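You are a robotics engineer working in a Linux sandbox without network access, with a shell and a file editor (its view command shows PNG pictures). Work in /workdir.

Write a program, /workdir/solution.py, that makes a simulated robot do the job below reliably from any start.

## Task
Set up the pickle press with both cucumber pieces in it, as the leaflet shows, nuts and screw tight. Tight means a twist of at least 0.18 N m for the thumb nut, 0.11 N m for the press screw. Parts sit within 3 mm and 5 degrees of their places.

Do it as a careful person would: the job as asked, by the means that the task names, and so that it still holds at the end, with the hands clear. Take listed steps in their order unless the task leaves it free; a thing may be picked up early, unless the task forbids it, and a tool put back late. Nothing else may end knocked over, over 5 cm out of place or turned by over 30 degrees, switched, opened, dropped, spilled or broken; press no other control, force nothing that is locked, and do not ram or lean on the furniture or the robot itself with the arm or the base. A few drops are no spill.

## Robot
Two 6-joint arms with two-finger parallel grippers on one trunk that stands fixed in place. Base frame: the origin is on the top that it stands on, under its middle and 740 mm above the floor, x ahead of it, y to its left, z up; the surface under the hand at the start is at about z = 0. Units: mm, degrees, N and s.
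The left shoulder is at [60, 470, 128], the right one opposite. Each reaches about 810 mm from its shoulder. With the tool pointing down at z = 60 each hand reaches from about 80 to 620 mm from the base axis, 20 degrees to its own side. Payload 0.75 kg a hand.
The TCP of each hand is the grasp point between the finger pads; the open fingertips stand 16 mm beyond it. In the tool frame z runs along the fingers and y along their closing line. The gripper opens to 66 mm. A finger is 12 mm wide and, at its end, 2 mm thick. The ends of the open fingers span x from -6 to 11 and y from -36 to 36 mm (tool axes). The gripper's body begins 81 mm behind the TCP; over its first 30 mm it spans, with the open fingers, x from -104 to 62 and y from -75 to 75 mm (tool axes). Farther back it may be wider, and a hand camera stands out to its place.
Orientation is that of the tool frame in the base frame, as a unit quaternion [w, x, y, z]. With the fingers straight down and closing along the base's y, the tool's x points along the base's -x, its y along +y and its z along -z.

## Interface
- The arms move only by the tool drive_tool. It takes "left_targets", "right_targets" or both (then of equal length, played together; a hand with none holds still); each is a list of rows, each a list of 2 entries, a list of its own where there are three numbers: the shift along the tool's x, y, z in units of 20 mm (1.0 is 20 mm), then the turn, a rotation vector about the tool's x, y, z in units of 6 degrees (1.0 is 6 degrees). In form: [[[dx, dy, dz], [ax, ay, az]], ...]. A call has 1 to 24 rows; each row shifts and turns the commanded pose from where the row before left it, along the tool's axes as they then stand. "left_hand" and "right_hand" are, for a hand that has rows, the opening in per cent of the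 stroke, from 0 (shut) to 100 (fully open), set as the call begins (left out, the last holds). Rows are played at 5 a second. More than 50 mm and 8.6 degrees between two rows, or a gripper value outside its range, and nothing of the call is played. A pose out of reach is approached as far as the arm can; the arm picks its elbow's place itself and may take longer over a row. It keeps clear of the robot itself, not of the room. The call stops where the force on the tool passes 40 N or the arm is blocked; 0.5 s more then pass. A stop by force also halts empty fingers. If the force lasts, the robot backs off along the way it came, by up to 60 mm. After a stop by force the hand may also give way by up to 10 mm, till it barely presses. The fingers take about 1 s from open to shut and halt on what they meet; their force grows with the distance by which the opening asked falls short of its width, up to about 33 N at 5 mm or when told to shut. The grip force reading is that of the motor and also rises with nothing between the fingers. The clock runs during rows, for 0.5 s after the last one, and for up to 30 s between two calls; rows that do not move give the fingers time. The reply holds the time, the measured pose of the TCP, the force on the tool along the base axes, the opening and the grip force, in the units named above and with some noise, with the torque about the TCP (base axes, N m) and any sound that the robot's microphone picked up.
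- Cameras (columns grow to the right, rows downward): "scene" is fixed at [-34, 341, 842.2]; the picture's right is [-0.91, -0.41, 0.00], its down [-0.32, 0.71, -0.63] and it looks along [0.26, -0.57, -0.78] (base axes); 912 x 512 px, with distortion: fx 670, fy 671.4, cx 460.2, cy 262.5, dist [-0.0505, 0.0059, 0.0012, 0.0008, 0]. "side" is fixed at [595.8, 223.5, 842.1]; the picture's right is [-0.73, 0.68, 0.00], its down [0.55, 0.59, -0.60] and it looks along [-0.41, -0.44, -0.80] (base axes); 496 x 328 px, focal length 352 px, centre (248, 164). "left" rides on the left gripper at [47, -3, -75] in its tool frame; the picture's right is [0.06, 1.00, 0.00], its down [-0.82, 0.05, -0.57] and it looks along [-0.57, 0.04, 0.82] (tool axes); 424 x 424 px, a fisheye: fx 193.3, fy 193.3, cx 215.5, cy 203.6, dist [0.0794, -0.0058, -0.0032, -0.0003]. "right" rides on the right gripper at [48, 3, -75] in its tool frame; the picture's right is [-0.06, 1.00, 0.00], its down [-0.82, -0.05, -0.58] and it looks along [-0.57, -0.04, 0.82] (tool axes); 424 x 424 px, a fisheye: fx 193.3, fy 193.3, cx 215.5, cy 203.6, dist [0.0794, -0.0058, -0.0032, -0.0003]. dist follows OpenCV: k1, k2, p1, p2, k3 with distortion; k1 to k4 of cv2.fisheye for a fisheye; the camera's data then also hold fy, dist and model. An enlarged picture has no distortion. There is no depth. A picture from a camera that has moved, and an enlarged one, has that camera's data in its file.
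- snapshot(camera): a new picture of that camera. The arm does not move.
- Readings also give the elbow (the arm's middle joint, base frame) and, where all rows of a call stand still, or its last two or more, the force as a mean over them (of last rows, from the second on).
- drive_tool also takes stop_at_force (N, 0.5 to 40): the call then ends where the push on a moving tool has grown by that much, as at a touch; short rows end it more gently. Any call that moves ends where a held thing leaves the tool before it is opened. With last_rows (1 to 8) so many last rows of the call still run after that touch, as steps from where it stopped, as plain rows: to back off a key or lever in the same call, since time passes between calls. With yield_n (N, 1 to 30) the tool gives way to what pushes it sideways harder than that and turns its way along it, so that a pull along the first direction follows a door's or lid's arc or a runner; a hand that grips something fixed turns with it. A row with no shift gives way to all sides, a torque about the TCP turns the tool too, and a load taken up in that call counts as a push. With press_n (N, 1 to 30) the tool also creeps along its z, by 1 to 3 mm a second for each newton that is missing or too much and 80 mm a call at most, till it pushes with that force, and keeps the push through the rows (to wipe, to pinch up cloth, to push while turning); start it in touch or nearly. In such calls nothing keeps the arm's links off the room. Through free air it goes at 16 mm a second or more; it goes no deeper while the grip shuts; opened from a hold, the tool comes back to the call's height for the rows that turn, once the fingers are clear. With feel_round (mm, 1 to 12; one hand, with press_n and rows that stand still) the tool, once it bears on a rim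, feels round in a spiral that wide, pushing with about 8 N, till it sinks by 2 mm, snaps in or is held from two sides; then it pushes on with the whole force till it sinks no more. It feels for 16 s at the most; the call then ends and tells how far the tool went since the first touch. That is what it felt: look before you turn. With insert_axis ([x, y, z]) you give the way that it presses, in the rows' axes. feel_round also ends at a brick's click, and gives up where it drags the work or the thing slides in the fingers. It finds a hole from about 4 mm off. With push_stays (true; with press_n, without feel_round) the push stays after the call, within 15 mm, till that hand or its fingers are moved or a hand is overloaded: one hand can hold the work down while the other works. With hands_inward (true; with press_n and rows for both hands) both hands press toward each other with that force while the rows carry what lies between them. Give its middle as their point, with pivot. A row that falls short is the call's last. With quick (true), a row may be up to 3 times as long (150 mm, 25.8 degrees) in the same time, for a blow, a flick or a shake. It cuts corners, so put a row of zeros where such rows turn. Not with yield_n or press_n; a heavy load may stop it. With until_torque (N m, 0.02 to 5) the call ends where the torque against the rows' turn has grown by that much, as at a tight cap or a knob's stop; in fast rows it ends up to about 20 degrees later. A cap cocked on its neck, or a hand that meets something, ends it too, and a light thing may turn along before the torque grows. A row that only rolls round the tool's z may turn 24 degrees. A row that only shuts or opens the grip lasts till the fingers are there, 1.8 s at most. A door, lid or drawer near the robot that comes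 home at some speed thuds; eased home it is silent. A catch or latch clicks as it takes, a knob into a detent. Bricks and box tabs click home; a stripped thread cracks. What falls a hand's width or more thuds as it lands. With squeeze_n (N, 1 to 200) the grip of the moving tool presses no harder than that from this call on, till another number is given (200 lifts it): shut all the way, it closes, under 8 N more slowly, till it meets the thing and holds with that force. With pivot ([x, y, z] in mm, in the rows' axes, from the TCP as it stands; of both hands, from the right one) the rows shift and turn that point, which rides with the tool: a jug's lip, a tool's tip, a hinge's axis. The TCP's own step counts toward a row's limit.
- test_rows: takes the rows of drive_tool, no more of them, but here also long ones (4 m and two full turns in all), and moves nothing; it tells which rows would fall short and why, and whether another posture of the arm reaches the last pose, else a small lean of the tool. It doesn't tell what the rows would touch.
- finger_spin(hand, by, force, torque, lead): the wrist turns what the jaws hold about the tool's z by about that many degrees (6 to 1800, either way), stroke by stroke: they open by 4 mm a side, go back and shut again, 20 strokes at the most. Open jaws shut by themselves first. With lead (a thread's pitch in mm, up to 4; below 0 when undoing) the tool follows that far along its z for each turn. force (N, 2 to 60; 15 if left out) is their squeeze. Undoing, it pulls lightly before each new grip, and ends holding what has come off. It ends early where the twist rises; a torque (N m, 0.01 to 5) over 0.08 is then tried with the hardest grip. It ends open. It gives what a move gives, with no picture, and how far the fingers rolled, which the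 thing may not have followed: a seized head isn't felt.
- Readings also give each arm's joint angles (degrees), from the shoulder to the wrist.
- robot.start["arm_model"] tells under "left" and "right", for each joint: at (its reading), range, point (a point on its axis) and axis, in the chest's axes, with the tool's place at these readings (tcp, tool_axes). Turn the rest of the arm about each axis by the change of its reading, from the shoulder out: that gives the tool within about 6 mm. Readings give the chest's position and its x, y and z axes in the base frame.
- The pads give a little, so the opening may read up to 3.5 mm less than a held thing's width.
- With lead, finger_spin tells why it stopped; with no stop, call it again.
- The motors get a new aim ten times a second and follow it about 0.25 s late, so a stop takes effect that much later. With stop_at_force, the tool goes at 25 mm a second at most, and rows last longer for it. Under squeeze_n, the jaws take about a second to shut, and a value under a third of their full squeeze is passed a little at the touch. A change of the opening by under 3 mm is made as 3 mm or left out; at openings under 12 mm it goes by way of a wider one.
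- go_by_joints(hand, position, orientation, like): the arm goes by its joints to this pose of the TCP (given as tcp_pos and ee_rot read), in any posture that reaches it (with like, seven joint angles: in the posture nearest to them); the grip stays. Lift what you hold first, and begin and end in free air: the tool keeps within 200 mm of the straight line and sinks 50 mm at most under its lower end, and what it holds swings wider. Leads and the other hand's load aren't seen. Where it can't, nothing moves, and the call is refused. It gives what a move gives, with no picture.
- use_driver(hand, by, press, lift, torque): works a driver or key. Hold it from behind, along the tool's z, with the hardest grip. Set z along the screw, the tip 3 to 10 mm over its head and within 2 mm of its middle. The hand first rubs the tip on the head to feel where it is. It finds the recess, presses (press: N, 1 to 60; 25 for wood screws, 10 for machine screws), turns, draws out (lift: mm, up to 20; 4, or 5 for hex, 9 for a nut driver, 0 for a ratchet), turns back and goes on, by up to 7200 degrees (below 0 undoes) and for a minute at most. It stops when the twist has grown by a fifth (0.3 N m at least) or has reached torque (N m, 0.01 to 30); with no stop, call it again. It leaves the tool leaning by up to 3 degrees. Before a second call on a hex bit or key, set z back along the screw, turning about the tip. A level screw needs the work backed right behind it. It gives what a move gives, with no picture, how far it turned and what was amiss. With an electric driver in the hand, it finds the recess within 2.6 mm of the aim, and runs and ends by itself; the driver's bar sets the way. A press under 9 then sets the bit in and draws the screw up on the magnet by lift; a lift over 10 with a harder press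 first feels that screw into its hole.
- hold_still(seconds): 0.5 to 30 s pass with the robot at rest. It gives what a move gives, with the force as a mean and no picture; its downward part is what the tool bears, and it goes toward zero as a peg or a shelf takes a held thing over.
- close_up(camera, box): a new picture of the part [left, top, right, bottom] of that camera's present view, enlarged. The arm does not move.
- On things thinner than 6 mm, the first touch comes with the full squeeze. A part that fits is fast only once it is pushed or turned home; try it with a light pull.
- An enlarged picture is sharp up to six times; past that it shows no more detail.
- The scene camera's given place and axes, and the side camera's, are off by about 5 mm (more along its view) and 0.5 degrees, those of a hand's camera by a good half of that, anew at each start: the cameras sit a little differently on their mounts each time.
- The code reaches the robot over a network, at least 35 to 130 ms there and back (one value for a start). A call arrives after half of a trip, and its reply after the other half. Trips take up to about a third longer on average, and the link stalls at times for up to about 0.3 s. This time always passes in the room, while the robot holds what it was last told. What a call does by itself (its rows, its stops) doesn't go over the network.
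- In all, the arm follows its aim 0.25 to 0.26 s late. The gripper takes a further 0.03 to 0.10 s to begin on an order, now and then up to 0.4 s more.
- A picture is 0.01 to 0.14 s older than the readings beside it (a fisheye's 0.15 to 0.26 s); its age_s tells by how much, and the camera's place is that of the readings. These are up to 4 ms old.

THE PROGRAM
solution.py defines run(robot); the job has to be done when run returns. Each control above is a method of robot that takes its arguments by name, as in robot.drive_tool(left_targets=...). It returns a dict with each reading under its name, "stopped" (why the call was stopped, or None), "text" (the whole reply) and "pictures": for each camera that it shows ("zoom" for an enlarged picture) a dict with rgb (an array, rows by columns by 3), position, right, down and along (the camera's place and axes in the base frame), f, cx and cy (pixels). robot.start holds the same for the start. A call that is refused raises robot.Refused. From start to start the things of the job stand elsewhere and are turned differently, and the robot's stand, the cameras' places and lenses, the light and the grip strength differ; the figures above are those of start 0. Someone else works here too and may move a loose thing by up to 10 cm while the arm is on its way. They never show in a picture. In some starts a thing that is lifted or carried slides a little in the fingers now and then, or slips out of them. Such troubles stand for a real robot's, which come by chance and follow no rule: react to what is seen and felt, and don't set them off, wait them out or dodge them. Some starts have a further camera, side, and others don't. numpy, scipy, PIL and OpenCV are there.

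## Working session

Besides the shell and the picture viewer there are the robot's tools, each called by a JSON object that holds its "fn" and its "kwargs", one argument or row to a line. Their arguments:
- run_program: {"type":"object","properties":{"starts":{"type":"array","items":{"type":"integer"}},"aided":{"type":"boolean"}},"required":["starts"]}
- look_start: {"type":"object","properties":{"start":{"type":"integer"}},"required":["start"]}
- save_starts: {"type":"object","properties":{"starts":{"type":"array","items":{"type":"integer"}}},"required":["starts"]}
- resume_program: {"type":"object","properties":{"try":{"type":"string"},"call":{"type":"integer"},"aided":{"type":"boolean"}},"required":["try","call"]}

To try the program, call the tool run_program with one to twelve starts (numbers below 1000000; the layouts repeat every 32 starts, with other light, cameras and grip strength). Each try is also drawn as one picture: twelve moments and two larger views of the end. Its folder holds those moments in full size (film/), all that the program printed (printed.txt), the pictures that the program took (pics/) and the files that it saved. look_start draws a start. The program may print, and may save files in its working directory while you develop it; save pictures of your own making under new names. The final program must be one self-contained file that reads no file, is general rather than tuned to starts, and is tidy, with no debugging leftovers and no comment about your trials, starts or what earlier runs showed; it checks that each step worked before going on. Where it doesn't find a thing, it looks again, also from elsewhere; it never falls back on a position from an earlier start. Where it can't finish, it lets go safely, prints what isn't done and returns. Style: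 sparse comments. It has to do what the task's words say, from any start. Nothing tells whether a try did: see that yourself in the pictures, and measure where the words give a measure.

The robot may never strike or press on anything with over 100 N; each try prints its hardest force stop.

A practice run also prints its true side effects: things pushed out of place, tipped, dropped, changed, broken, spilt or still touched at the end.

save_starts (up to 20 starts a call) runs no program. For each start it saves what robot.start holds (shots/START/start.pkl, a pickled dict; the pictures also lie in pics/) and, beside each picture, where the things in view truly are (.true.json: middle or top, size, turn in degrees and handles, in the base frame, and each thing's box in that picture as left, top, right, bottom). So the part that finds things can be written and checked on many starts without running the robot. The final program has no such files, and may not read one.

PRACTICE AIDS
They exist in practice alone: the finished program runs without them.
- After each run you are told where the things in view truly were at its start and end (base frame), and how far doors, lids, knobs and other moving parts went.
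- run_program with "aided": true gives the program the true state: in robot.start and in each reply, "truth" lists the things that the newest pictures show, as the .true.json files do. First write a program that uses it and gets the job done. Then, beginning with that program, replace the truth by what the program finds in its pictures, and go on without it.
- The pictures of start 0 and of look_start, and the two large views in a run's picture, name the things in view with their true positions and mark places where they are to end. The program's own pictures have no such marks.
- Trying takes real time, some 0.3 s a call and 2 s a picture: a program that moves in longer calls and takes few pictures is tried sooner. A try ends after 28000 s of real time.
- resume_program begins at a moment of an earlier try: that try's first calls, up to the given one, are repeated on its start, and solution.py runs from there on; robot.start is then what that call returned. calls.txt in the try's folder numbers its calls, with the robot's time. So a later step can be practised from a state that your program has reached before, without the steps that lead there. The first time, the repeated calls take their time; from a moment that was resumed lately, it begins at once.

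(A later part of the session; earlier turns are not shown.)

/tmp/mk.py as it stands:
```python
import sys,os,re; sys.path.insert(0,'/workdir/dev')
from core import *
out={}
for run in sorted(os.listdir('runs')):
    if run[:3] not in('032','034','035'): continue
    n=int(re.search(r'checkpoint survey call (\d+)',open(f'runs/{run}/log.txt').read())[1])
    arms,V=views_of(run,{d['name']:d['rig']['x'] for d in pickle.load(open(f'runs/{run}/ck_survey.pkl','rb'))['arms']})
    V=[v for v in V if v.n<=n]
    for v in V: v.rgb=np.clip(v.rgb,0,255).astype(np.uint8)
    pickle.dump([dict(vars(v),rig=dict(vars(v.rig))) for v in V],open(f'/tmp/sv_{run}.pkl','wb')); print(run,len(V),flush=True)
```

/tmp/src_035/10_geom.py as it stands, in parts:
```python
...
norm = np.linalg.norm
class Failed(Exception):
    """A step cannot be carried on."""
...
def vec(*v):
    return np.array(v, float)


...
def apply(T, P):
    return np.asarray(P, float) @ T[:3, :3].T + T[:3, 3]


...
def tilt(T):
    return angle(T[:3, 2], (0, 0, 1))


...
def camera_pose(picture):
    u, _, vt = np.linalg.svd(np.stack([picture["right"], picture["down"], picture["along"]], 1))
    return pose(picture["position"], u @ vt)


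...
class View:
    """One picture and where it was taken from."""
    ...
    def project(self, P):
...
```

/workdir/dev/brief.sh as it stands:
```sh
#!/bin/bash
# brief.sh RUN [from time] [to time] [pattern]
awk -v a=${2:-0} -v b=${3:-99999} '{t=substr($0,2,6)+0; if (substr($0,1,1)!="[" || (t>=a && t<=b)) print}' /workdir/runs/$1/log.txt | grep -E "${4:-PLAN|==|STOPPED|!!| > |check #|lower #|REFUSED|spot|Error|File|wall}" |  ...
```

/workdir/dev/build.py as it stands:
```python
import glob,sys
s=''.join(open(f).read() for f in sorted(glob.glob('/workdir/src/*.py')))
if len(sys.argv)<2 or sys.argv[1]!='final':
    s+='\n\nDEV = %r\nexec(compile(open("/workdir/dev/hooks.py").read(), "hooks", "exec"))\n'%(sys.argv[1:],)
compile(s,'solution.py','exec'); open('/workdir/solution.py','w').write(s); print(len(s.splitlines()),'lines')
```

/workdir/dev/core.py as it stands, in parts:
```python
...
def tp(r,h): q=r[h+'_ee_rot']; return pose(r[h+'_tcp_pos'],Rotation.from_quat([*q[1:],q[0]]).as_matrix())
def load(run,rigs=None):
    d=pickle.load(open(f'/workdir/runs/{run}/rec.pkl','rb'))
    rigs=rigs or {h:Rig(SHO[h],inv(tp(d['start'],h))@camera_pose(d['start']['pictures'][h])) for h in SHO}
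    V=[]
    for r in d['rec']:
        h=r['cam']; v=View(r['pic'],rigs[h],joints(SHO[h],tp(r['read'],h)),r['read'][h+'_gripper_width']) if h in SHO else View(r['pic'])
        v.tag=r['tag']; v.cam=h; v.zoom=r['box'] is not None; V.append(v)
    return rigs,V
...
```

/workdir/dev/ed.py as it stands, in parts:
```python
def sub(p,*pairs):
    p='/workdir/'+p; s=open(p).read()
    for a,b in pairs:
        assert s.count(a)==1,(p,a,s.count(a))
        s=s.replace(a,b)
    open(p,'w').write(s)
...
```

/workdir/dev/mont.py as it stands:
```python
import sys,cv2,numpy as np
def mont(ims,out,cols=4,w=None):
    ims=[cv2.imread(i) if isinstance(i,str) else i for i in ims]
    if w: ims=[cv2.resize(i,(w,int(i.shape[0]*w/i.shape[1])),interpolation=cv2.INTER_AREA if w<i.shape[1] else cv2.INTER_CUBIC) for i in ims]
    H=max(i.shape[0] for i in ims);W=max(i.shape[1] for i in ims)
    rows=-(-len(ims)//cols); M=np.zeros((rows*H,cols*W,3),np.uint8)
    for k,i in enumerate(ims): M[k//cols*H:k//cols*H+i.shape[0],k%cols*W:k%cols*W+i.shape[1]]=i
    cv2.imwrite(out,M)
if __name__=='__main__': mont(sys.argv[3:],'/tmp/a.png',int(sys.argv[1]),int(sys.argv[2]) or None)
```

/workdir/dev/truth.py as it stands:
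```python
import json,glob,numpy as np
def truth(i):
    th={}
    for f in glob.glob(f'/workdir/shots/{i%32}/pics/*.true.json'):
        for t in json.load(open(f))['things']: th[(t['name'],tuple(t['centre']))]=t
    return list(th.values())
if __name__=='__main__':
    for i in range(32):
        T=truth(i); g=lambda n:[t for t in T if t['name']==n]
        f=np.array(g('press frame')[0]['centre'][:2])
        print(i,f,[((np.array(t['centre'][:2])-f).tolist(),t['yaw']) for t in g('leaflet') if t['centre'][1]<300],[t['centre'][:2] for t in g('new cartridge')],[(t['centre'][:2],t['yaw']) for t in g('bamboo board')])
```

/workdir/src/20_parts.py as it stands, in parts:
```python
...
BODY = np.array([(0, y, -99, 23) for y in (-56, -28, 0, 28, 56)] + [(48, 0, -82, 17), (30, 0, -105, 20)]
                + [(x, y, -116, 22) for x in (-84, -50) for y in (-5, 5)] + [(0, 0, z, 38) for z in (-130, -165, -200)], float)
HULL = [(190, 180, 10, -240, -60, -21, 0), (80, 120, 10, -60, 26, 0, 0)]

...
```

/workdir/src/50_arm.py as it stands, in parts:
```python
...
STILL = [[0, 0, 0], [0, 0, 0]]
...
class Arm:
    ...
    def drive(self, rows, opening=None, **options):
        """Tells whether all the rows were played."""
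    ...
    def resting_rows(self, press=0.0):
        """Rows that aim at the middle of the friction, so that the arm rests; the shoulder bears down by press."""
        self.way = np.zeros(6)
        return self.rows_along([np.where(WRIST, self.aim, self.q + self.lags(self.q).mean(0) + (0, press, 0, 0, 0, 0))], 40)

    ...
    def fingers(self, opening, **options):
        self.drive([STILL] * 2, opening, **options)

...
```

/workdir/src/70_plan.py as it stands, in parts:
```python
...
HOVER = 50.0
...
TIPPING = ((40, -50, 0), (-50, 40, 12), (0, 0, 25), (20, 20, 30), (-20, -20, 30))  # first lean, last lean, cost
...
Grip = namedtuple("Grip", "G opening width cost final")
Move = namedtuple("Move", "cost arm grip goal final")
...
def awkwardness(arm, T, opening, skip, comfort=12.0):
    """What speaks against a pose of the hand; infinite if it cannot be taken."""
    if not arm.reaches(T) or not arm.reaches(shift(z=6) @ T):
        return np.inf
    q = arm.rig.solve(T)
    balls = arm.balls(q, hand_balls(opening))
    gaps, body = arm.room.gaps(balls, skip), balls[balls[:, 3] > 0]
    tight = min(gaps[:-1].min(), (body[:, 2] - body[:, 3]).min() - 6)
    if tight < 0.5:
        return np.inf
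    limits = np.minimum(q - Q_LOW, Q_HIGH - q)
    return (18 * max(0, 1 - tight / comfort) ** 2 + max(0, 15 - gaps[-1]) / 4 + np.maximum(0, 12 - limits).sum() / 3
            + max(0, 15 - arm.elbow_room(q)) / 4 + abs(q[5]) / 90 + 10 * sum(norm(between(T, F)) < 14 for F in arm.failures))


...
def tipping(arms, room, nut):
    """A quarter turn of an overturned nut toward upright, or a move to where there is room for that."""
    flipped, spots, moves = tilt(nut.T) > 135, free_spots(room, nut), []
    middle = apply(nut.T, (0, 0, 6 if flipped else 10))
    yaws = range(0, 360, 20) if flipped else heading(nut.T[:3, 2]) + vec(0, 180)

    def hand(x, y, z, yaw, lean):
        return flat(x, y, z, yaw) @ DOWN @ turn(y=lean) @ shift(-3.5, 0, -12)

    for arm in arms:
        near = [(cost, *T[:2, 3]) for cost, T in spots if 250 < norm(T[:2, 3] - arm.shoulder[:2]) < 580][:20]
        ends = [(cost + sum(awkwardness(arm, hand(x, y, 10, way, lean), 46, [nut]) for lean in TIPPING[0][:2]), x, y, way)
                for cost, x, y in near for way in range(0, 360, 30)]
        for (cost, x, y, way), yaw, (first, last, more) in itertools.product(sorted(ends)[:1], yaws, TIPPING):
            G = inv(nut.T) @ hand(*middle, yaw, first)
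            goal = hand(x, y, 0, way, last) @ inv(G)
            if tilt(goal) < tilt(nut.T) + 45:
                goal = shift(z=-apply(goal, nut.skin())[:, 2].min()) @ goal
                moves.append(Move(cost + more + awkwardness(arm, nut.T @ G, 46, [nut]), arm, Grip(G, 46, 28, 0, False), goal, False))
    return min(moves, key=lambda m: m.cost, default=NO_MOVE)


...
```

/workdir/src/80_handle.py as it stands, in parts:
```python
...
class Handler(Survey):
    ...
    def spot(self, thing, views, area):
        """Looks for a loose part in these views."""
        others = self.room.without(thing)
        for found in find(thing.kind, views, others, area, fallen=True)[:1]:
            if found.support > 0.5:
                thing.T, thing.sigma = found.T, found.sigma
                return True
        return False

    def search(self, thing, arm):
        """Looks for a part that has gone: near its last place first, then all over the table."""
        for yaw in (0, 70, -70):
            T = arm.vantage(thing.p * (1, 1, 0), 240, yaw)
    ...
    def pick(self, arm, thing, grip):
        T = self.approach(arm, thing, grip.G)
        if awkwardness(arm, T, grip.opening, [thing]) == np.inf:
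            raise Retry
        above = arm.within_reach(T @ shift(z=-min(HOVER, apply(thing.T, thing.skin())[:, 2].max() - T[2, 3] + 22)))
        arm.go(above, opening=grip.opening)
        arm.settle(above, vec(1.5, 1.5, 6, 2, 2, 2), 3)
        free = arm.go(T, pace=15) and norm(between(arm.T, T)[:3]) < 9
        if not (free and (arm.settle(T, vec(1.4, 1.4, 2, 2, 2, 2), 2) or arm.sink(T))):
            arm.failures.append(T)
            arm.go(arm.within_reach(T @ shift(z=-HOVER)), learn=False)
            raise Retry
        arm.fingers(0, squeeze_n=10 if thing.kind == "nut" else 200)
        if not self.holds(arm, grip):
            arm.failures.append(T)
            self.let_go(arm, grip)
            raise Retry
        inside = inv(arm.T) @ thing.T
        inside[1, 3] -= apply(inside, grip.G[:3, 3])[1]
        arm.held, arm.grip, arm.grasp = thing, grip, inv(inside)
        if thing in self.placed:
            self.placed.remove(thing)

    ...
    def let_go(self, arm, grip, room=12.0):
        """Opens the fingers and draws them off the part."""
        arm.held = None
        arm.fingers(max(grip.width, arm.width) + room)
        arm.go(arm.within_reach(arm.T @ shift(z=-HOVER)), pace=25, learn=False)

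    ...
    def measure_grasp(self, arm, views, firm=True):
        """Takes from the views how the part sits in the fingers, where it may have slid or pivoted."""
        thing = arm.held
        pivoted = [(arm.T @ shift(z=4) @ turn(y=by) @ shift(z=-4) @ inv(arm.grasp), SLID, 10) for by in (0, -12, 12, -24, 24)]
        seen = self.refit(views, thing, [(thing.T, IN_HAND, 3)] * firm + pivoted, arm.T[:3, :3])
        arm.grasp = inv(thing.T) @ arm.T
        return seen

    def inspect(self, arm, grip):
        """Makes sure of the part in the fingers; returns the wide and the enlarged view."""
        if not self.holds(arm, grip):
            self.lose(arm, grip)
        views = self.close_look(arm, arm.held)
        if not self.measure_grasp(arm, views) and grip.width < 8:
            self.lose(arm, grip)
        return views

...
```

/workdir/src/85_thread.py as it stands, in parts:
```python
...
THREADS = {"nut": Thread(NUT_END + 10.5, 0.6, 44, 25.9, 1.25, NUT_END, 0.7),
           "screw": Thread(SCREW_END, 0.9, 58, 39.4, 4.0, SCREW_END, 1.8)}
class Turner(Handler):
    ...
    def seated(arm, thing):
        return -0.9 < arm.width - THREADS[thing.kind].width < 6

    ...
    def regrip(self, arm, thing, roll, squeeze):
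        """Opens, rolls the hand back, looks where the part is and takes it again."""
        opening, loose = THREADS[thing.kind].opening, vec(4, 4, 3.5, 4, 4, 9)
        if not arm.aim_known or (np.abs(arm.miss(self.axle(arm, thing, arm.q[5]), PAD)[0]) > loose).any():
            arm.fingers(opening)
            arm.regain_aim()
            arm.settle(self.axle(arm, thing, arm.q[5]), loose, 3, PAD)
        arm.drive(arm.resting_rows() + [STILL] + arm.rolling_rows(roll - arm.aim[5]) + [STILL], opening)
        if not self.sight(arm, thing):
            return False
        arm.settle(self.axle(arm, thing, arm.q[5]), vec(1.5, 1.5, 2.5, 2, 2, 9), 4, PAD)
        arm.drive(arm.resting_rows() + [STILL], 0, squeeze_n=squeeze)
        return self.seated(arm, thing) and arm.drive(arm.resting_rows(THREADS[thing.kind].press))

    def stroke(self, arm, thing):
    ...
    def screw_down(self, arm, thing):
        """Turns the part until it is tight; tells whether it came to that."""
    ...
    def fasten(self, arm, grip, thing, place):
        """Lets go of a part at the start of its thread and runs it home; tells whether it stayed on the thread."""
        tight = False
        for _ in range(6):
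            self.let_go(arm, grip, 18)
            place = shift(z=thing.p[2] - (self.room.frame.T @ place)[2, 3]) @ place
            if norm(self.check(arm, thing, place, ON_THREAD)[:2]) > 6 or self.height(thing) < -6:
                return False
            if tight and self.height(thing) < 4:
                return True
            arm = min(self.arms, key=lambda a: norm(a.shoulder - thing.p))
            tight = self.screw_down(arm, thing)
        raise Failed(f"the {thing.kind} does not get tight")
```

```bash
cd /workdir && dev/brief.sh 036_start79 378 422 "." | cut -c1-220; dev/brief.sh 036_start79 512 606 "." | cut -c1-200; cat dev/calls.py | head -30
```

```text
[378.4] PLAN nut [124.8 -103. 13.98] right final=False cost 2.2 lean 40 G [6.67 -1.93 20.39] goal [130. -100. 0.] tilt 90>0
[388.5] refit #222 True nut [126.15 -106.54 13.92] h-61.4 t90.0 s0.91/71 TRUE [133.0, -104.0, 13.0] -61.0 90
[394.3] settle [-3.24 -4.57 -12.03] -> [-2.55 -3.86 -10.02 -2.07 1.54 -1.09] 3 False
[397.3] !! pick Retry 1454
[397.3] PLAN nut [126.15 -106.54 13.92] left final=False cost 7.0 lean 40 G [6.67 -1.93 20.39] goal [155. 0. 0.] tilt 90>0
[410.1] refit #232 True nut [124.82 -107.38 13.88] h-61.8 t90.0 s0.91/71 TRUE [133.0, -104.0, 13.0] -61.0 90
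[415.4] settle [-5.69 4.01 -11.52] -> [-2.67 1.1 -9.8 0.97 0.94 0.05] 3 False
[419.5] settle [3.09 -1.77 5.91] -> [-0.04 0.78 1.32 -0.55 -0.26 0.48] 2 True
[421.7] picked #240 w 27.6 off [1. -0.18 -1.57 0.63 0.06 0.11]
 File "trial", line 15, in run
 File "solution.py", line 1831, in tighten_nuts
 self.bring(nut, goals, put)
 ~~~~~~~~~~^^^^^^^^^^^^^^^^^
 File "solution.py", line 1651, in bring
 elif put(move.arm, move.grip, inv(self.room.frame.T) @ move.goal):
 ~~~^^^^^^^^^^^^^^^^^^^^^^^^^^^^^^^^^^^^^^^^^^^^^^^^^^^^^^^^^
 File "solution.py", line 1829, in put
 return self.fasten(arm, grip, nut, place)
 ~~~~~~~~~~~^^^^^^^^^^^^^^^^^^^^^^^
 File "solution.py", line 1759, in fasten
 raise Failed(f"the {thing.kind} does not get tight")
<run_path>.Failed: the nut does not get tight
[512.0] sink True [0.96 -1.14 2. ] F [1.1 0.2 8.1]
[512.0] sink True [0.96 -1.14 -2. ] F [1.1 0.2 8.1]
[512.0] lower #285 [-0.96 1.14 1. 0.48 1.35 -0.23] F [1.1 0.2 8.1]
[516.6] refit #290 True frame [352.07 -61.51 0.85] h87.4 t0.3 s0.91/137 TRUE [353.0, -67.0, 62.0] -94.0 0
[516.6] refit #290 True nut [356.17 29.77 115.87] h-2.6 t0.3 s0.96/77 TRUE [359.0, 23.0, 123.0] 151.0 0
[516.6] check #290 [0.1 0.68 -0.44 0.01 0. -0. ]
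[524.1] refit #293 True nut [357.49 27.14 115.51] h0.0 t0.0 s0.95/38 TRUE [359.0, 23.0, 123.0] 151.0 0
[529.6] settle [1.63 -2.06 4.82] -> [0.93 -0.85 2.31 -0.14 -0.39 -0.12] 1 True
[531.0] refit #298 True nut [356.97 27.74 114.72] h0.0 t0.0 s0.95/38 TRUE [359.0, 23.0, 123.0] 151.0 0
[533.6] refit #301 True nut [357.24 28. 114.35] h0.0 t0.0 s0.88/35 TRUE [359.0, 23.0, 123.0] 151.0 0
[536.1] settle [-0.53 1.74 -1.65] -> [0.69 0.27 -0.94 0.45 -0.02 0.37] 2 True
[541.7] refit #309 True frame [353.03 -62.51 -0.52] h87.1 t0.4 s1.00/119 TRUE [353.0, -67.0, 62.0] -94.0 0
[541.7] refit #309 True nut [357.6 27.64 113.67] h-2.9 t0.4 s0.95/76 TRUE [359.0, 23.0, 123.0] 151.0 0
[541.7] check #309 [0.21 -0.43 0.7 0.01 0. -0. ]
[544.6] refit #311 True nut [357.04 27.99 113.56] h0.0 t0.0 s0.93/37 TRUE [359.0, 23.0, 123.0] 151.0 0
[548.5] refit #314 True nut [356.89 28.47 113.38] h0.0 t0.0 s0.80/32 TRUE [359.0, 23.0, 123.0] 151.0 0
[551.1] refit #317 True nut [356.87 28.55 112.99] h0.0 t0.0 s0.82/33 TRUE [359.0, 23.0, 123.0] 151.0 0
[556.7] refit #323 True frame [353.28 -62.93 -0.17] h87.1 t0.4 s1.00/107 TRUE [353.0, -67.0, 62.0] -94.0 0
[556.7] refit #323 True nut [357.94 27.35 113.89] h-2.9 t0.4 s0.95/76 TRUE [359.0, 23.0, 123.0] 152.0 0
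[556.7] check #323 [0.22 -0.36 0.61 0.01 0.01 -0. ]
[559.5] refit #325 True nut [357.58 27.72 114.16] h0.0 t0.0 s0.90/36 TRUE [359.0, 23.0, 123.0] 152.0 0
[562.8] refit #328 True nut [357.19 28.17 113.72] h0.0 t0.0 s0.85/34 TRUE [359.0, 23.0, 123.0] 152.0 0
[564.2] settle [-2.22 0.08 0.38] -> [-0.59 -0.96 0.82 -0.23 -0.19 -0.21] 1 True
[567.9] refit #333 True nut [356.79 28.72 113.16] h0.0 t0.0 s0.80/32 TRUE [359.0, 23.0, 123.0] 152.0 0
[570.4] settle [0.59 -2.47 4.15] -> [1.35 -0.01 -0.92 -0.22 -0.4 0.51] 2 True
[575.6] refit #341 True frame [353.02 -62.6 -0.41] h87.1 t0.4 s1.00/111 TRUE [353.0, -67.0, 62.0] -94.0 0
[575.6] refit #341 True nut [357.6 27.68 113.73] h-2.9 t0.4 s0.96/77 TRUE [359.0, 23.0, 123.0] 152.0 0
[575.6] check #341 [0.28 -0.45 0.87 0.01 0. -0. ]
[578.4] refit #343 True nut [357.4 27.76 113.87] h0.0 t0.0 s0.97/39 TRUE [359.0, 23.0, 123.0] 152.0 0
[581.8] refit #346 True nut [356.78 28.44 114.28] h-0.0 t0.0 s0.80/32 TRUE [359.0, 23.0, 123.0] 152.0 0
[585.5] settle [-0.25 2.73 -2.04] -> [0.62 -0.79 0.65 -0.2 -0.32 -0.13] 3 True
[588.0] refit #352 True nut [356.93 28.48 113.72] h0.0 t0.0 s0.85/34 TRUE [359.0, 23.0, 123.0] 152.0 0
[593.8] refit #358 True frame [352.86 -62.34 -0.48] h87.1 t0.4 s1.00/125 TRUE [353.0, -67.0, 62.0] -94.0 0
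[593.8] refit #358 True nut [357.58 27.71 114.24] h-2.9 t0.4 s0.94/75 TRUE [359.0, 23.0, 123.0] 152.0 0
[593.8] check #358 [0.34 -0.67 0.58 0.01 0. 0. ]
[596.8] refit #360 True nut [357.38 27.46 114.13] h0.0 t0.0 s0.97/39 TRUE [359.0, 23.0, 123.0] 152.0 0
[600.3] refit #363 True nut [356.77 29.08 114.24] h0.0 t0.0 s0.80/32 TRUE [359.0, 23.0, 123.0] 152.0 0
 File "trial", line 15, in run
 File "solution.py", line 1831, in tighten_nuts
 self.bring(nut, goals, put)
 ~~~~~~~~~~^^^^^^^^^^^^^^^^^
 File "solution.py", line 1651, in bring
 elif put(move.arm, move.grip, inv(self.room.frame.T) @ move.goal):
 ~~~^^^^^^^^^^^^^^^^^^^^^^^^^^^^^^^^^^^^^^^^^^^^^^^^^^^^^^^^^
 File "solution.py", line 1829, in put
 return self.fasten(arm, grip, nut, place)
 ~~~~~~~~~~~^^^^^^^^^^^^^^^^^^^^^^^
 File "solution.py", line 1759, in fasten
 raise Failed(f"the {thing.kind} does not get tight")
<run_path>.Failed: the nut does not get tight
# calls.py RUN FROM TO [name of a thing for its truth]
import sys; sys.path.insert(0,'/workdir/dev')
from core import *
run,a,b=sys.argv[1],int(sys.argv[2]),int(sys.argv[3]); want=sys.argv[4] if len(sys.argv)>4 else 'frame'
import os; n0=int(open(f'/workdir/runs/{run}/base.txt').read().split()[1]) if os.path.exists(f'/workdir/runs/{run}/base.txt') else 0
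for n,(name,k,r) in enumerate([x for x in tape(run) if 'refused' not in x[2]],n0):
    if a<=n<=b:
        h=next((h for h in('left','right') if h+'_targets' in k or k.get('hand')==h),None)
        tr=r.get('truth'); tr=tr if isinstance(tr,list) else (tr or {}).get('things',[])
        t=[(np.int32(x['centre']).tolist(),int(x['yaw'])) for x in tr if want in x['name']]
        if h:
            rows=np.array(k.get(h+'_targets',[STILL]),float); T=tp(r,h)
            print(n,r['time'],len(rows),'roll',int(rows[:,1,2].sum()*6),{a[-4:]:round(b,1) for a,b in k.items() if isinstance(b,(int,float))},r[h+'_tcp_pos'],'lean %.0f'%(180-tilt(T)),'q',[r[h+'_joint angles'][i] for i in(1,3,6)],'w',r[h+'_gripper_width'],'F',r[h+'_force'],*t)
        else: print(n,name,*t)
```

```bash
cd /workdir && python3 dev/calls.py 036_start79 218 229 | cut -c1-220; python3 dev/calls.py 036_start79 293 306 zzz| cut -c1-220; cat dev/show.py; python3 dev/show.py 036_start79 4 214 221 222 244 245 298 301 308
```

```text
218 378.4 5 roll 1 {} [105.8, -130.7, 51.1] lean 49 q [8.4, 132.7, 129.6] w 39.6 F [-0.1, 4.2, -3.5] ([345, -70, 62], -90)
219 387.5 24 roll -31 {'hand': 100.0} [174.4, -81.8, 69.1] lean 42 q [37.5, 74.6, 33.0] w 65.6 F [-3.1, 1.0, 15.7] ([345, -70, 62], -90)
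220 388.5 2 roll 0 {'hand': 100.0} [174.3, -81.7, 68.9] lean 42 q [37.5, 74.6, 33.0] w 65.6 F [-2.6, 0.8, 16.1] ([345, -70, 62], -90)
221 snapshot ([345, -70, 62], -90)
222 close_up ([345, -70, 62], -90)
223 390.2 3 roll 0 {'hand': 69.7} [167.2, -89.4, 61.8] lean 41 q [34.7, 80.6, 30.7] w 50.8 F [2.8, 8.1, 6.7] ([345, -70, 62], -90)
224 391.9 3 roll 1 {} [166.5, -89.4, 61.1] lean 41 q [34.7, 80.7, 31.2] w 45.0 F [0.5, 3.9, 21.6] ([345, -70, 62], -90)
225 393.1 3 roll 0 {} [166.6, -89.8, 60.6] lean 41 q [34.7, 80.7, 31.2] w 45.0 F [0.3, 3.2, 23.0] ([345, -70, 62], -90)
226 394.3 3 roll 0 {} [166.3, -90.0, 59.8] lean 40 q [34.7, 80.8, 31.3] w 45.0 F [1.7, 5.5, 24.6] ([345, -70, 62], -90)
227 395.9 5 roll 0 {} [145.6, -108.7, 21.1] lean 44 q [36.5, 87.9, 30.6] w 45.0 F [1.4, 1.4, 9.2] ([345, -70, 62], -90)
228 397.3 4 roll 0 {} [171.4, -88.6, 60.4] lean 44 q [37.5, 77.1, 32.5] w 45.0 F [-9.2, -7.5, 0.2] ([352, -67, 62], -94)
229 404.8 16 roll 22 {'hand': 100.0} [293.4, -392.0, 283.0] lean 4 q [-18.3, 98.6, 19.2] w 66.0 F [4.2, 1.8, 3.2] ([353, -67, 62], -94)
293 snapshot
294 526.2 7 roll 0 {} [352.3, 15.9, 133.9] lean 3 q [37.7, 51.5, 161.9] w 66.0 F [2.0, -1.4, 1.6]
295 528.4 2 roll 0 {'hand': 66.7} [351.8, 15.9, 133.1] lean 3 q [37.7, 51.6, 161.9] w 45.2 F [1.5, -1.8, 1.6]
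296 529.6 3 roll 0 {} [352.4, 14.8, 135.7] lean 3 q [37.7, 51.1, 161.9] w 45.2 F [-3.7, 5.6, -1.8]
297 531.0 4 roll 0 {'hand': 66.7} [352.1, 14.7, 138.2] lean 3 q [37.7, 50.7, 161.9] w 45.2 F [-2.1, 3.4, -2.6]
298 snapshot
299 532.1 2 roll 0 {'ze_n': 12, 'hand': 0.0} [353.1, 13.7, 138.7] lean 4 q [37.7, 50.6, 161.9] w 33.4 F [2.3, -3.0, 0.4]
300 533.6 4 roll 0 {'hand': 66.7} [353.5, 13.2, 139.1] lean 4 q [37.6, 50.7, 161.9] w 44.2 F [-0.7, 0.0, -1.3]
301 snapshot
302 534.9 3 roll 0 {} [352.9, 14.0, 140.9] lean 4 q [37.3, 50.9, 161.7] w 44.2 F [3.1, -6.7, 0.2]
303 536.1 3 roll 0 {} [352.3, 14.7, 138.4] lean 4 q [37.0, 51.9, 161.5] w 44.2 F [5.5, -9.0, 1.8]
304 537.1 2 roll 0 {'ze_n': 12, 'hand': 0.0} [352.4, 14.9, 138.5] lean 4 q [37.0, 51.9, 161.5] w 32.2 F [0.4, -0.8, -0.5]
305 538.5 2 roll 0 {'hand': 76.1} [352.5, 14.9, 138.8] lean 4 q [37.0, 51.9, 161.5] w 50.2 F [0.1, -0.7, -1.4]
306 539.9 4 roll 0 {} [353.9, 13.5, 191.4] lean 4 q [39.2, 37.8, 161.5] w 50.2 F [-5.4, 8.9, -3.9]
import sys; sys.path.insert(0,'/workdir/dev')
from core import *
arms,V=views_of(sys.argv[1]); N=list(map(int,sys.argv[3:])) or [v.n for v in V if v.zoom][-12:]; print(N)
ims=[draw(v,[]) for n in N for v in V if v.n==n]
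mont(ims,'/tmp/a.png',min(len(ims),int(sys.argv[2])),{1:900,2:620,3:480}.get(int(sys.argv[2]),400))
[214, 221, 222, 244, 245, 298, 301, 308]
```

View /tmp/a.png

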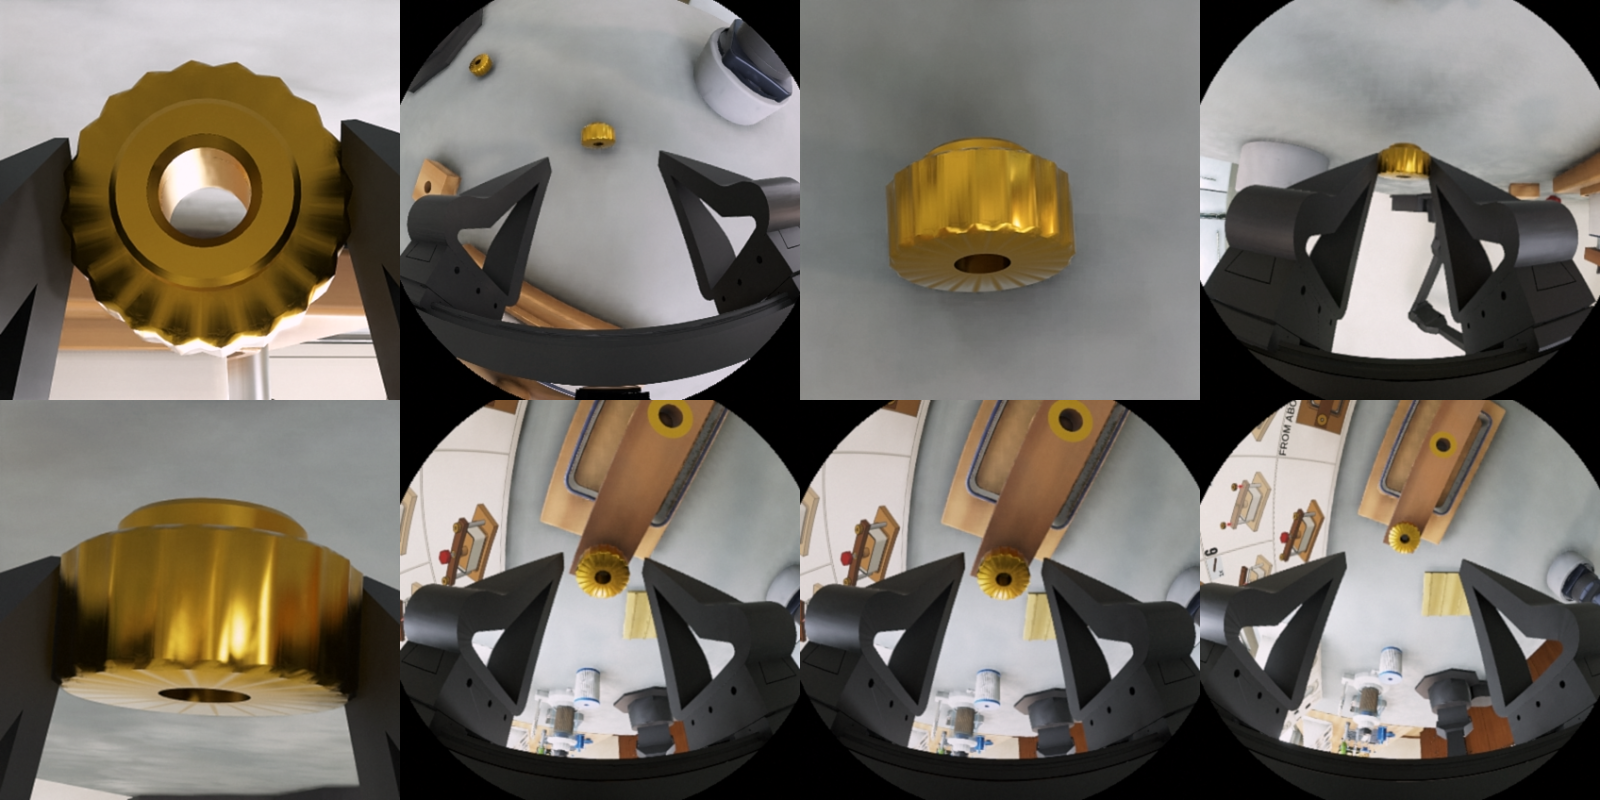

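```bash
cd /workdir && python3 dev/calls.py 036_start79 230 241 | cut -c1-220; ls runs/036_start79/film | head -20; cat runs/036_start79/calls.txt | sed -n '220,226p' | cut -c1-150
```

```text
230 410.1 23 roll -36 {'hand': 100.0} [168.0, -90.9, 64.1] lean 41 q [43.8, 63.1, 82.0] w 65.6 F [-0.6, -0.1, 11.0] ([353, -67, 62], -94)
231 snapshot ([353, -67, 62], -94)
232 close_up ([353, -67, 62], -94)
233 411.9 3 roll 1 {'hand': 69.7} [161.0, -104.4, 60.2] lean 41 q [45.0, 61.8, 83.0] w 48.0 F [-4.2, 11.9, 11.5] ([353, -67, 62], -94)
234 413.1 3 roll 0 {} [159.8, -103.0, 58.3] lean 40 q [45.0, 61.9, 82.5] w 45.0 F [1.3, -0.7, 19.3] ([353, -67, 62], -94)
235 414.2 3 roll 0 {} [158.2, -101.7, 58.4] lean 41 q [44.7, 62.7, 81.2] w 45.0 F [0.8, 0.1, 19.0] ([353, -67, 62], -94)
236 415.4 3 roll 0 {} [158.0, -101.6, 58.4] lean 41 q [44.6, 62.7, 81.2] w 45.0 F [1.3, 1.0, 20.0] ([353, -67, 62], -94)
237 417.1 5 roll 0 {} [136.1, -107.9, 19.9] lean 41 q [48.6, 63.0, 80.8] w 45.0 F [-0.7, 1.0, 0.9] ([353, -67, 62], -94)
238 418.3 3 roll 0 {} [137.6, -109.5, 24.7] lean 41 q [48.7, 61.9, 81.4] w 45.0 F [-2.8, 7.0, -0.3] ([353, -67, 62], -94)
239 419.5 3 roll 0 {} [139.1, -110.5, 24.6] lean 41 q [49.0, 61.4, 81.5] w 45.0 F [-3.3, 6.9, 0.1] ([353, -67, 62], -94)
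240 421.7 2 roll 0 {'ze_n': 10, 'hand': 0.0} [139.6, -111.2, 24.1] lean 41 q [49.1, 61.2, 81.6] w 27.6 F [-0.4, 2.9, 3.3] ([353, -67, 62], -94)
241 423.1 4 roll 1 {} [140.7, -110.2, 36.8] lean 41 q [47.7, 61.3, 82.6] w 27.6 F [0.8, -3.7, -3.1] ([353, -67, 62], -94)
00_0s.png
01_26s.png
02_56s.png
03_94s.png
04_133s.png
05_174s.png
06_223s.png
07_282s.png
08_352s.png
09_489s.png
10_606s.png
11_715s.png
220 388.5 s drive_tool
221 388.7 s snapshot
222 388.8 s close_up
223 390.2 s drive_tool
224 391.9 s drive_tool
225 393.1 s drive_tool
226 394.3 s drive_tool
```

View /workdir/runs/036_start79/film.png

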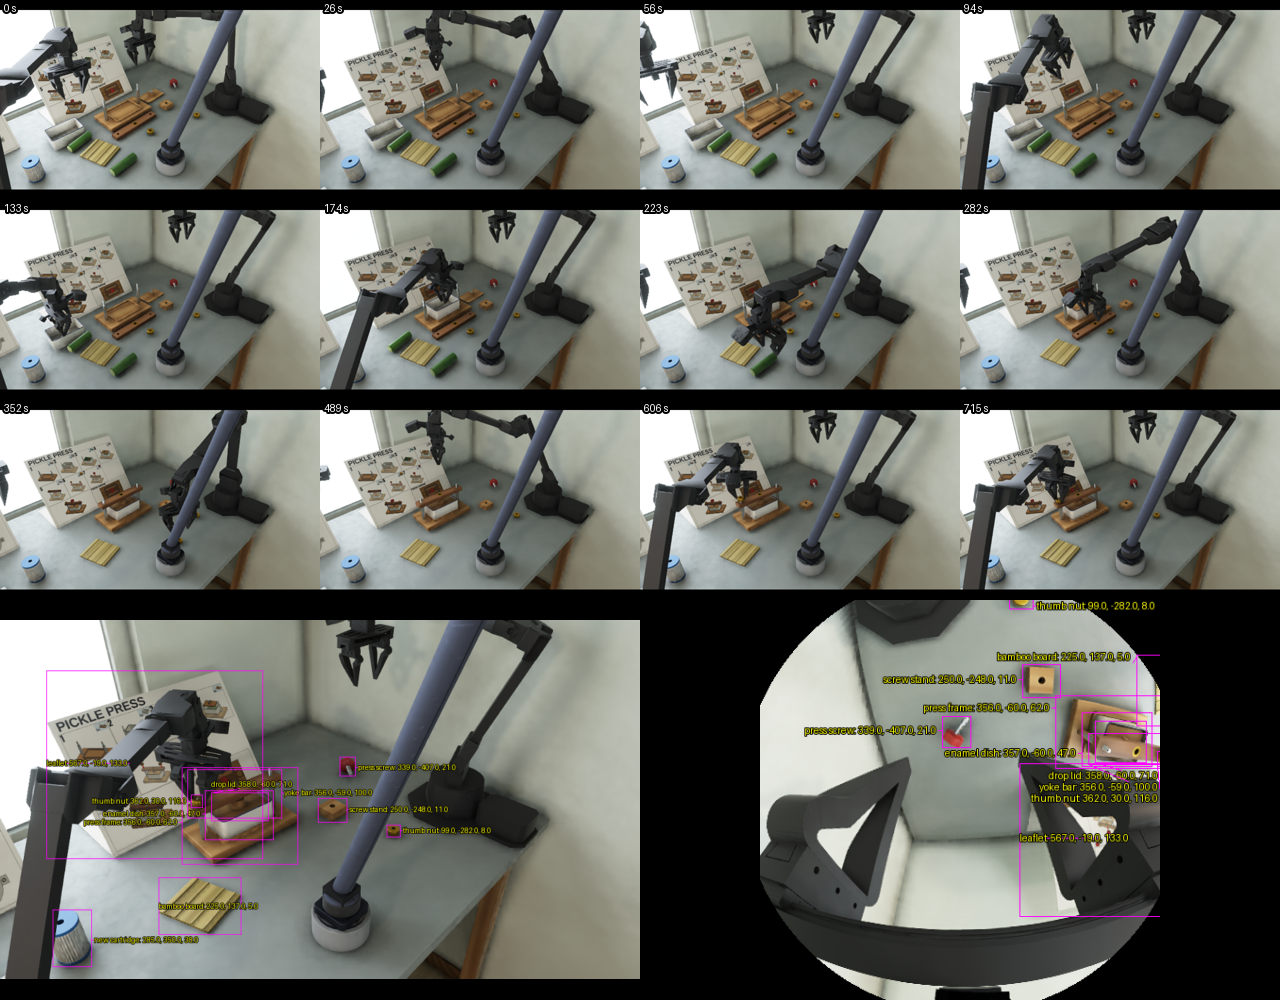

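```bash
cd /workdir && cat > /tmp/d.py <<'E'
import sys,os; sys.path.insert(0,'/workdir/dev')
from core import *
ims=[]
for s in (0,3,5,9,14,20):
    st=pickle.load(open(f'shots/{s}/start.pkl','rb'))
    for cam in ('scene','side'):
        if cam not in st['pictures']: continue
        v=View(st['pictures'][cam]) if False else View.__new__(View)
        p=st['pictures'][cam]; v.f=vec(p['f'],p.get('fy',p['f'])); v.c=vec(p['cx'],p['cy'])-.5; v.model,v.k=p.get('model'),p.get('dist'); v.T=camera_pose(p); v.origin=v.T[:3,3]
        T=tp(st,'left'); c=v.project(apply(T,(-20,0,-100))); h=int(v.f[0]*0.24); up=400/(2*h)
        im=cv2.warpAffine(np.asarray(p['rgb'])[...,::-1],np.float32([[up,0,200-c[0]*up],[0,up,200-c[1]*up]]),(400,400),flags=cv2.INTER_CUBIC)
        im=np.uint8(255*(im/255.)**0.6)
        for b in BODY:
            P=apply(T,b[:3]); u=(v.project(P)-c)*up+200; cv2.circle(im,tuple(np.int32(u)),int(b[3]*v.f[0]/norm(P-v.origin)*up),(255,0,255),1)
        ims.append(im)
mont(ims[:8],'/tmp/a.png',4,400)
E
python3 /tmp/d.py
```

```text
(no output)
```

View /tmp/a.png

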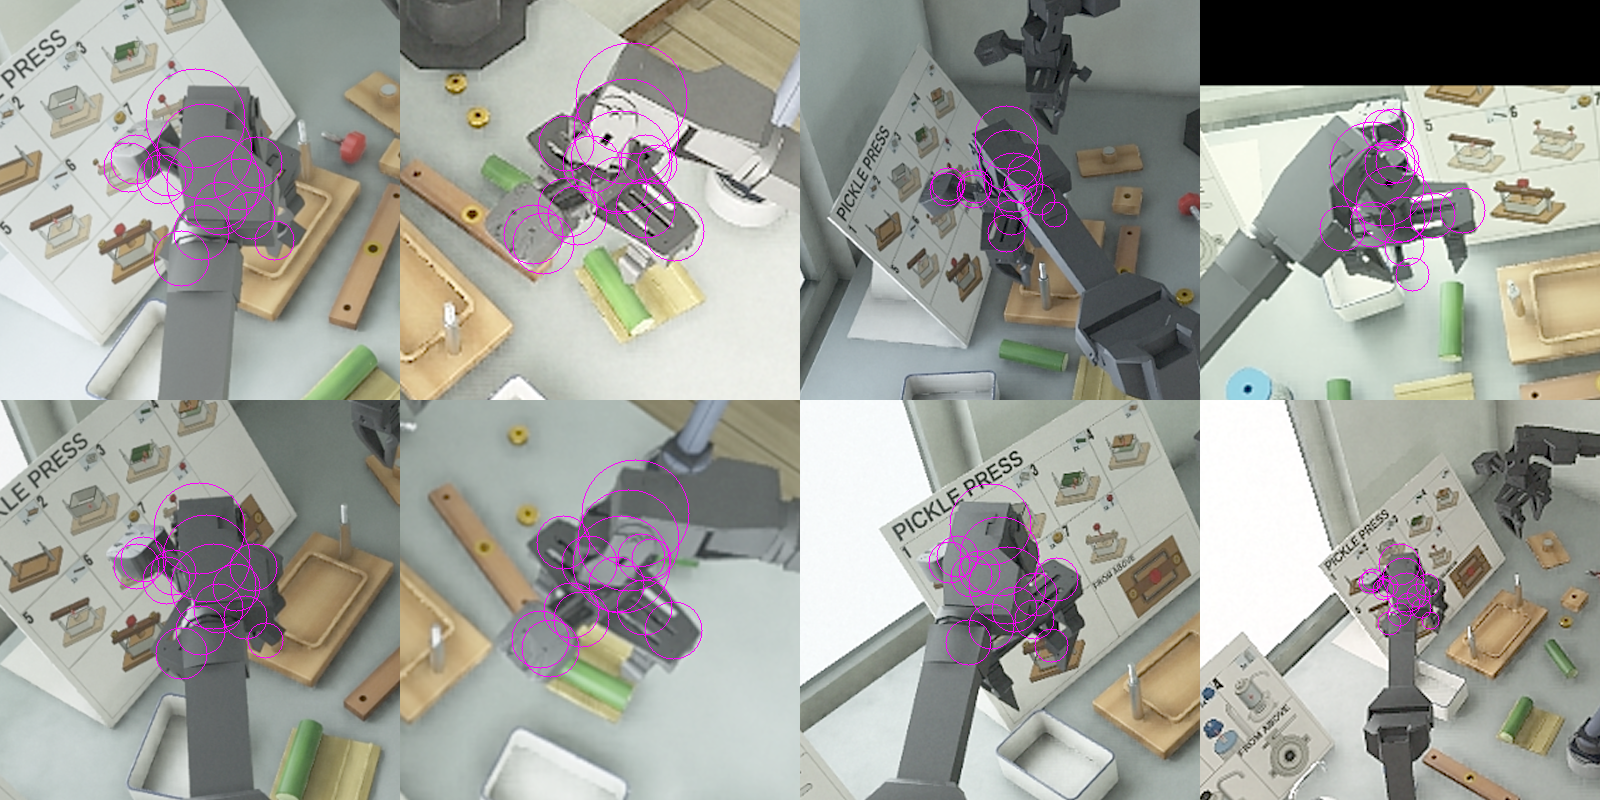

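```bash
cd /workdir && cat dev/plantest.py && PYTHONPATH=dev python3 - <<'E'
from ed import *
sub('src/20_parts.py',('''                + [(x, y, -116, 22) for x in (-84, -50) for y in (-5, 5)] + [(0, 0, z, 38) for z in (-130, -165, -200)], float)''',
'''                + [(x, y, z, 22) for x, z in ((-50, -116), (-84, -116), (-99, -128)) for y in (-6, 6)]
                + [(0, 0, z, 38) for z in (-130, -165, -200)], float)'''),
('HULL = [(190, 180, 10, -240, -60, -21, 0)','HULL = [(204, 180, 10, -240, -60, -28, 0)'))
sub('src/70_plan.py',('''    gaps, body = arm.room.gaps(balls, skip), balls[balls[:, 3] > 0]
''','''    body = balls[balls[:, 3] > 0]
    if tilt(T) < 160:
        balls = np.vstack([balls, body - np.r_[HOVER * T[:3, 2], 0]])
    gaps = arm.room.gaps(balls, skip)
'''),
('''sum(awkwardness(arm, hand(x, y, 10, way, lean), 46, [nut]) for lean in TIPPING[0][:2]), x, y, way)
                for cost, x, y in near for way in range(0, 360, 30)]''','''sum(awkwardness(arm, hand(x, y, 10, way, lean), 46, [nut], 30) for lean in TIPPING[0][:2]), x, y, way)
                for cost, x, y in near for way in range(0, 360, 30)]'''),
('''                moves.append(Move(cost + more + awkwardness(arm, nut.T @ G, 46, [nut]), arm, Grip(G, 46, 28, 0, False), goal, False))
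''','''                start = more + awkwardness(arm, nut.T @ G, 46, [nut], 30)
                moves.append(Move(start + cost, arm, Grip(G, 46, 28, 0, False), goal, False))
'''))
sub('src/80_handle.py',('arm.fingers(0, squeeze_n=10 if thing.kind == "nut" else 200)','arm.fingers(0, squeeze_n=200)'),
('''        if not self.measure_grasp(arm, views) and grip.width < 8:
''','''        tipped = arm.held.kind == "nut" and not grip.final
        if not tipped and not self.measure_grasp(arm, views) and grip.width < 8:
'''))
sub('src/85_thread.py',('''        arm.drive(arm.resting_rows() + [STILL], 0, squeeze_n=squeeze)
        return self.seated(arm, thing) and arm.drive(arm.resting_rows(THREADS[thing.kind].press))
''','''        arm.drive(arm.resting_rows() + [STILL] * 3, 0, squeeze_n=squeeze)
        return arm.drive(arm.resting_rows(THREADS[thing.kind].press) + [STILL]) and self.seated(arm, thing)
'''),
('''        for _ in range(6):
            self.let_go(arm, grip, 18)''','''        for tries in itertools.count():
            self.let_go(arm, grip, 18)'''),
('''                return True
            arm = min(self.arms, key=lambda a: norm(a.shoulder - thing.p))
            tight = self.screw_down(arm, thing)
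        raise Failed(f"the {thing.kind} does not get tight")
''','''                return True
            if tries == 6:
                raise Failed(f"the {thing.kind} does not get tight")
            arm = min(self.arms, key=lambda a: norm(a.shoulder - thing.p))
            tight = self.screw_down(arm, thing)
'''))
E
```

```text
import sys; sys.path.insert(0,'/workdir/dev')
from core import *
for i in map(int,sys.argv[1:]):
    class R: start=pickle.load(open(f'/workdir/shots/{i}/start.pkl','rb'))
    job=Job(R); room=job.room; room.parts=true_things(i); room.frame=room.all('frame')[0]
    out=[]
    def bring(thing,goals,put):
        for k in range(3):
            t0=time.time()
            try: m=plan(job.arms,room,thing,goals())
            except Failed as e: out.append(f'{thing.kind} FAIL'); thing.T=goals()[0]; break
            out.append(f'{thing.kind[:2]}:{m.arm.name[0]}{"" if m.final else "*"}{m.cost:.0f}/{180-tilt(thing.T@m.grip.G):.0f}'+(f' ({time.time()-t0:.0f}s)' if time.time()-t0>6 else '')); thing.T=m.goal
            if m.final: break
        job.placed.append(thing)
    job.bring=bring
    for s in ('seat_dish','load_cucumbers','lay_lid','fit_yoke','tighten_nuts','tighten_screw'):
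        if hasattr(job,s): getattr(job,s)()
    print(i,room.frame.p[:2].astype(int),' '.join(out),flush=True)
```

```bash
cd /workdir && sed -i "s/            try: m=plan(job.arms,room,thing,goals())/            m=plan(job.arms,room,thing,goals())/; s/            except Failed as e: out.append/            if m.cost==np.inf: out.append/" dev/plantest.py && (python3 dev/plantest.py $(seq 0 15) > /tmp/p1.txt & python3 dev/plantest.py $(seq 16 31) > /tmp/p2.txt; wait); cat /tmp/p1.txt /tmp/p2.txt
```

```text
0 [ 395 -170] di:r5/16 cu:r2/0 (6s) cu:r8/0 li:r2/0 yo:r1/0 nu:r3/4 nu:r*23/28 nu:r0/0 sc:r3/28
1 [295 -70] di:l1/0 cu:l2/0 (8s) cu:l16/16 li:r2/0 yo:r1/0 nu:r*24/28 nu:r0/0 nu:r*20/16 nu:r0/0 sc:r11/34
2 [345 -70] di:l3/0 cu:l3/0 cu:l*19/0 cu:r2/0 li:r8/0 yo:r1/0 nu:r0/0 nu:r3/4 sc:r2/28
3 [345 -70] di:l7/16 cu:l2/0 cu:r14/22 li:r2/0 yo:r1/0 nu:r0/0 nu:r*25/28 nu:l0/0 sc:r2/28
4 [395 -70] di:l5/16 cu:l6/0 (6s) cu:r2/0 li:r2/0 yo:r1/0 nu:r0/0 nu:r*18/0 nu:l2/4 sc:r2/28
5 [ 395 -120] di:l9/28 cu:r7/15 cu:r15/0 li:r2/0 yo:r1/0 nu:r0/0 nu:r1/0 sc:r11/28
6 [ 345 -120] di:l7/16 cu:l12/16 cu:r2/0 li:r2/0 yo:r1/0 nu:r0/0 nu:r0/0 sc:r*25/28 sc:r2/28
7 [345 -70] di:l4/0 cu:l2/0 (6s) cu:l*19/0 cu:r2/0 li:r2/0 yo:r1/0 nu:r0/0 nu:r3/4 sc:r6/28
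8 [345 -70] di:l3/0 cu:r1/0 (7s) cu:r20/16 li:r8/0 yo:r0/0 nu:r0/0 nu:r3/4 sc:l13/34
9 [ 345 -170] di:r1/0 cu:r2/0 cu:r8/0 li:r2/0 yo:l14/28 nu:r0/0 nu:r*19/16 nu:r0/0 sc:r*21/16 sc:r2/28
10 [345 -70] di:l3/0 cu:l5/0 cu:l*21/0 cu:r2/0 li:r2/0 yo:r1/0 nu:r0/0 nu:r2/4 sc:r21/34
11 [ 395 -170] di:r7/16 cu:l*23/0 cu:r8/15 cu:r2/0 li:r2/0 yo:r1/0 nu:r2/0 nu:r6/0 sc:r4/28
12 [ 395 -120] di:l9/28 cu:r22/22 cu:r2/0 li:r2/0 yo:r1/0 nu:r*24/28 nu:r0/0 nu:r3/4 sc:r2/28
13 [345 -70] di:l3/0 cu:r1/0 (7s) cu:l*18/0 cu:r2/0 li:r3/0 yo:r1/0 nu:r0/0 nu:r13/4 sc:r*16/0 sc:r1/28
14 [345 -70] di:l3/0 cu:r1/0 cu:r20/16 li:r5/16 yo:r1/0 nu:r0/0 nu:l0/0 sc:r7/28
15 [345 -70] di:l3/0 cu:l2/0 cu:l*18/0 cu:r2/0 li:r2/0 yo:r12/0 nu:r0/0 nu:r*21/16 nu:l0/0 sc:r3/28
16 [ 345 -120] di:r5/16 cu:r2/0 cu:l*20/0 cu:r2/0 li:r2/0 yo:r7/0 nu:r0/0 nu:r0/0 sc:r2/28
17 [ 345 -120] di:l7/16 cu:r2/0 cu:r17/22 li:r13/16 yo:r1/0 nu:r0/0 nu:r0/0 sc:r15/34
18 [395 -70] di:l5/16 cu:r1/0 cu:l*24/0 cu:r2/0 li:r2/0 yo:r1/0 nu:r0/0 nu:r*19/0 nu:l2/4 sc:r1/28
19 [345 -70] di:l3/0 cu:r2/0 (8s) cu:r18/16 li:r2/0 yo:r1/0 nu:r*20/16 (6s) nu:r0/0 nu:r3/4 sc:r18/34
20 [395 -70] di:l5/16 cu:l6/0 cu:r2/0 li:r3/0 yo:r1/0 nu:r2/4 nu:r*18/0 nu:l2/4 sc:r2/28
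21 [345 -70] di:l3/0 cu:l2/0 cu:l*24/0 cu:r2/0 li:r2/0 yo:r0/0 nu:r*19/16 nu:r0/0 nu:r3/4 sc:r2/28
22 [395 -70] di:l5/16 cu:l6/0 cu:r2/0 li:r2/0 yo:r1/0 nu:r1/0 nu:r*19/0 nu:l2/4 sc:r2/28
23 [ 395 -120] di:l24/28 cu:r2/0 cu:l*21/0 cu:r2/0 li:r4/0 yo:r1/0 nu:r*24/28 nu:r0/0 nu:r1/0 sc:r17/28
24 [ 395 -120] di:l9/28 cu:r2/0 cu:l*21/0 cu:r2/0 li:r2/0 yo:r1/0 nu:r0/0 nu:r1/0 sc:r2/28
25 [345 -70] di:l3/0 cu:l2/0 cu:r8/0 li:r2/0 yo:r1/0 nu:r0/0 nu:r3/4 sc:r2/28
26 [ 395 -120] di:l10/28 cu:l*24/0 cu:r8/15 cu:r8/0 li:r2/0 yo:r1/0 nu:r0/0 nu:r1/0 sc:r*19/0 sc:r2/28
27 [ 345 -120] di:l7/16 cu:r6/0 cu:r6/0 li:r5/0 yo:r1/0 nu:r*21/16 nu:r0/0 nu:r0/0 sc:l*16/0 sc:r1/28
28 [345 -70] di:l4/0 cu:l3/0 (6s) cu:l*18/0 cu:r2/0 li:r2/0 yo:r2/0 nu:r10/0 nu:r2/4 sc:r14/34
29 [ 395 -120] di:r9/16 cu:r6/0 cu:r8/15 li:r2/0 yo:r1/0 nu:r0/0 nu:r1/0 sc:r2/28
30 [ 395 -120] di:l9/28 cu:r2/0 cu:r10/15 li:r16/16 yo:r1/0 nu:r0/0 nu:r1/0 sc:r2/28
31 [ 395 -120] di:l9/28 cu:r12/0 cu:r2/0 li:r2/0 yo:r9/0 nu:r0/0 nu:r1/0 sc:r2/28
```

```bash
cd /workdir && python3 dev/build.py
```

```text
1882 lines
```

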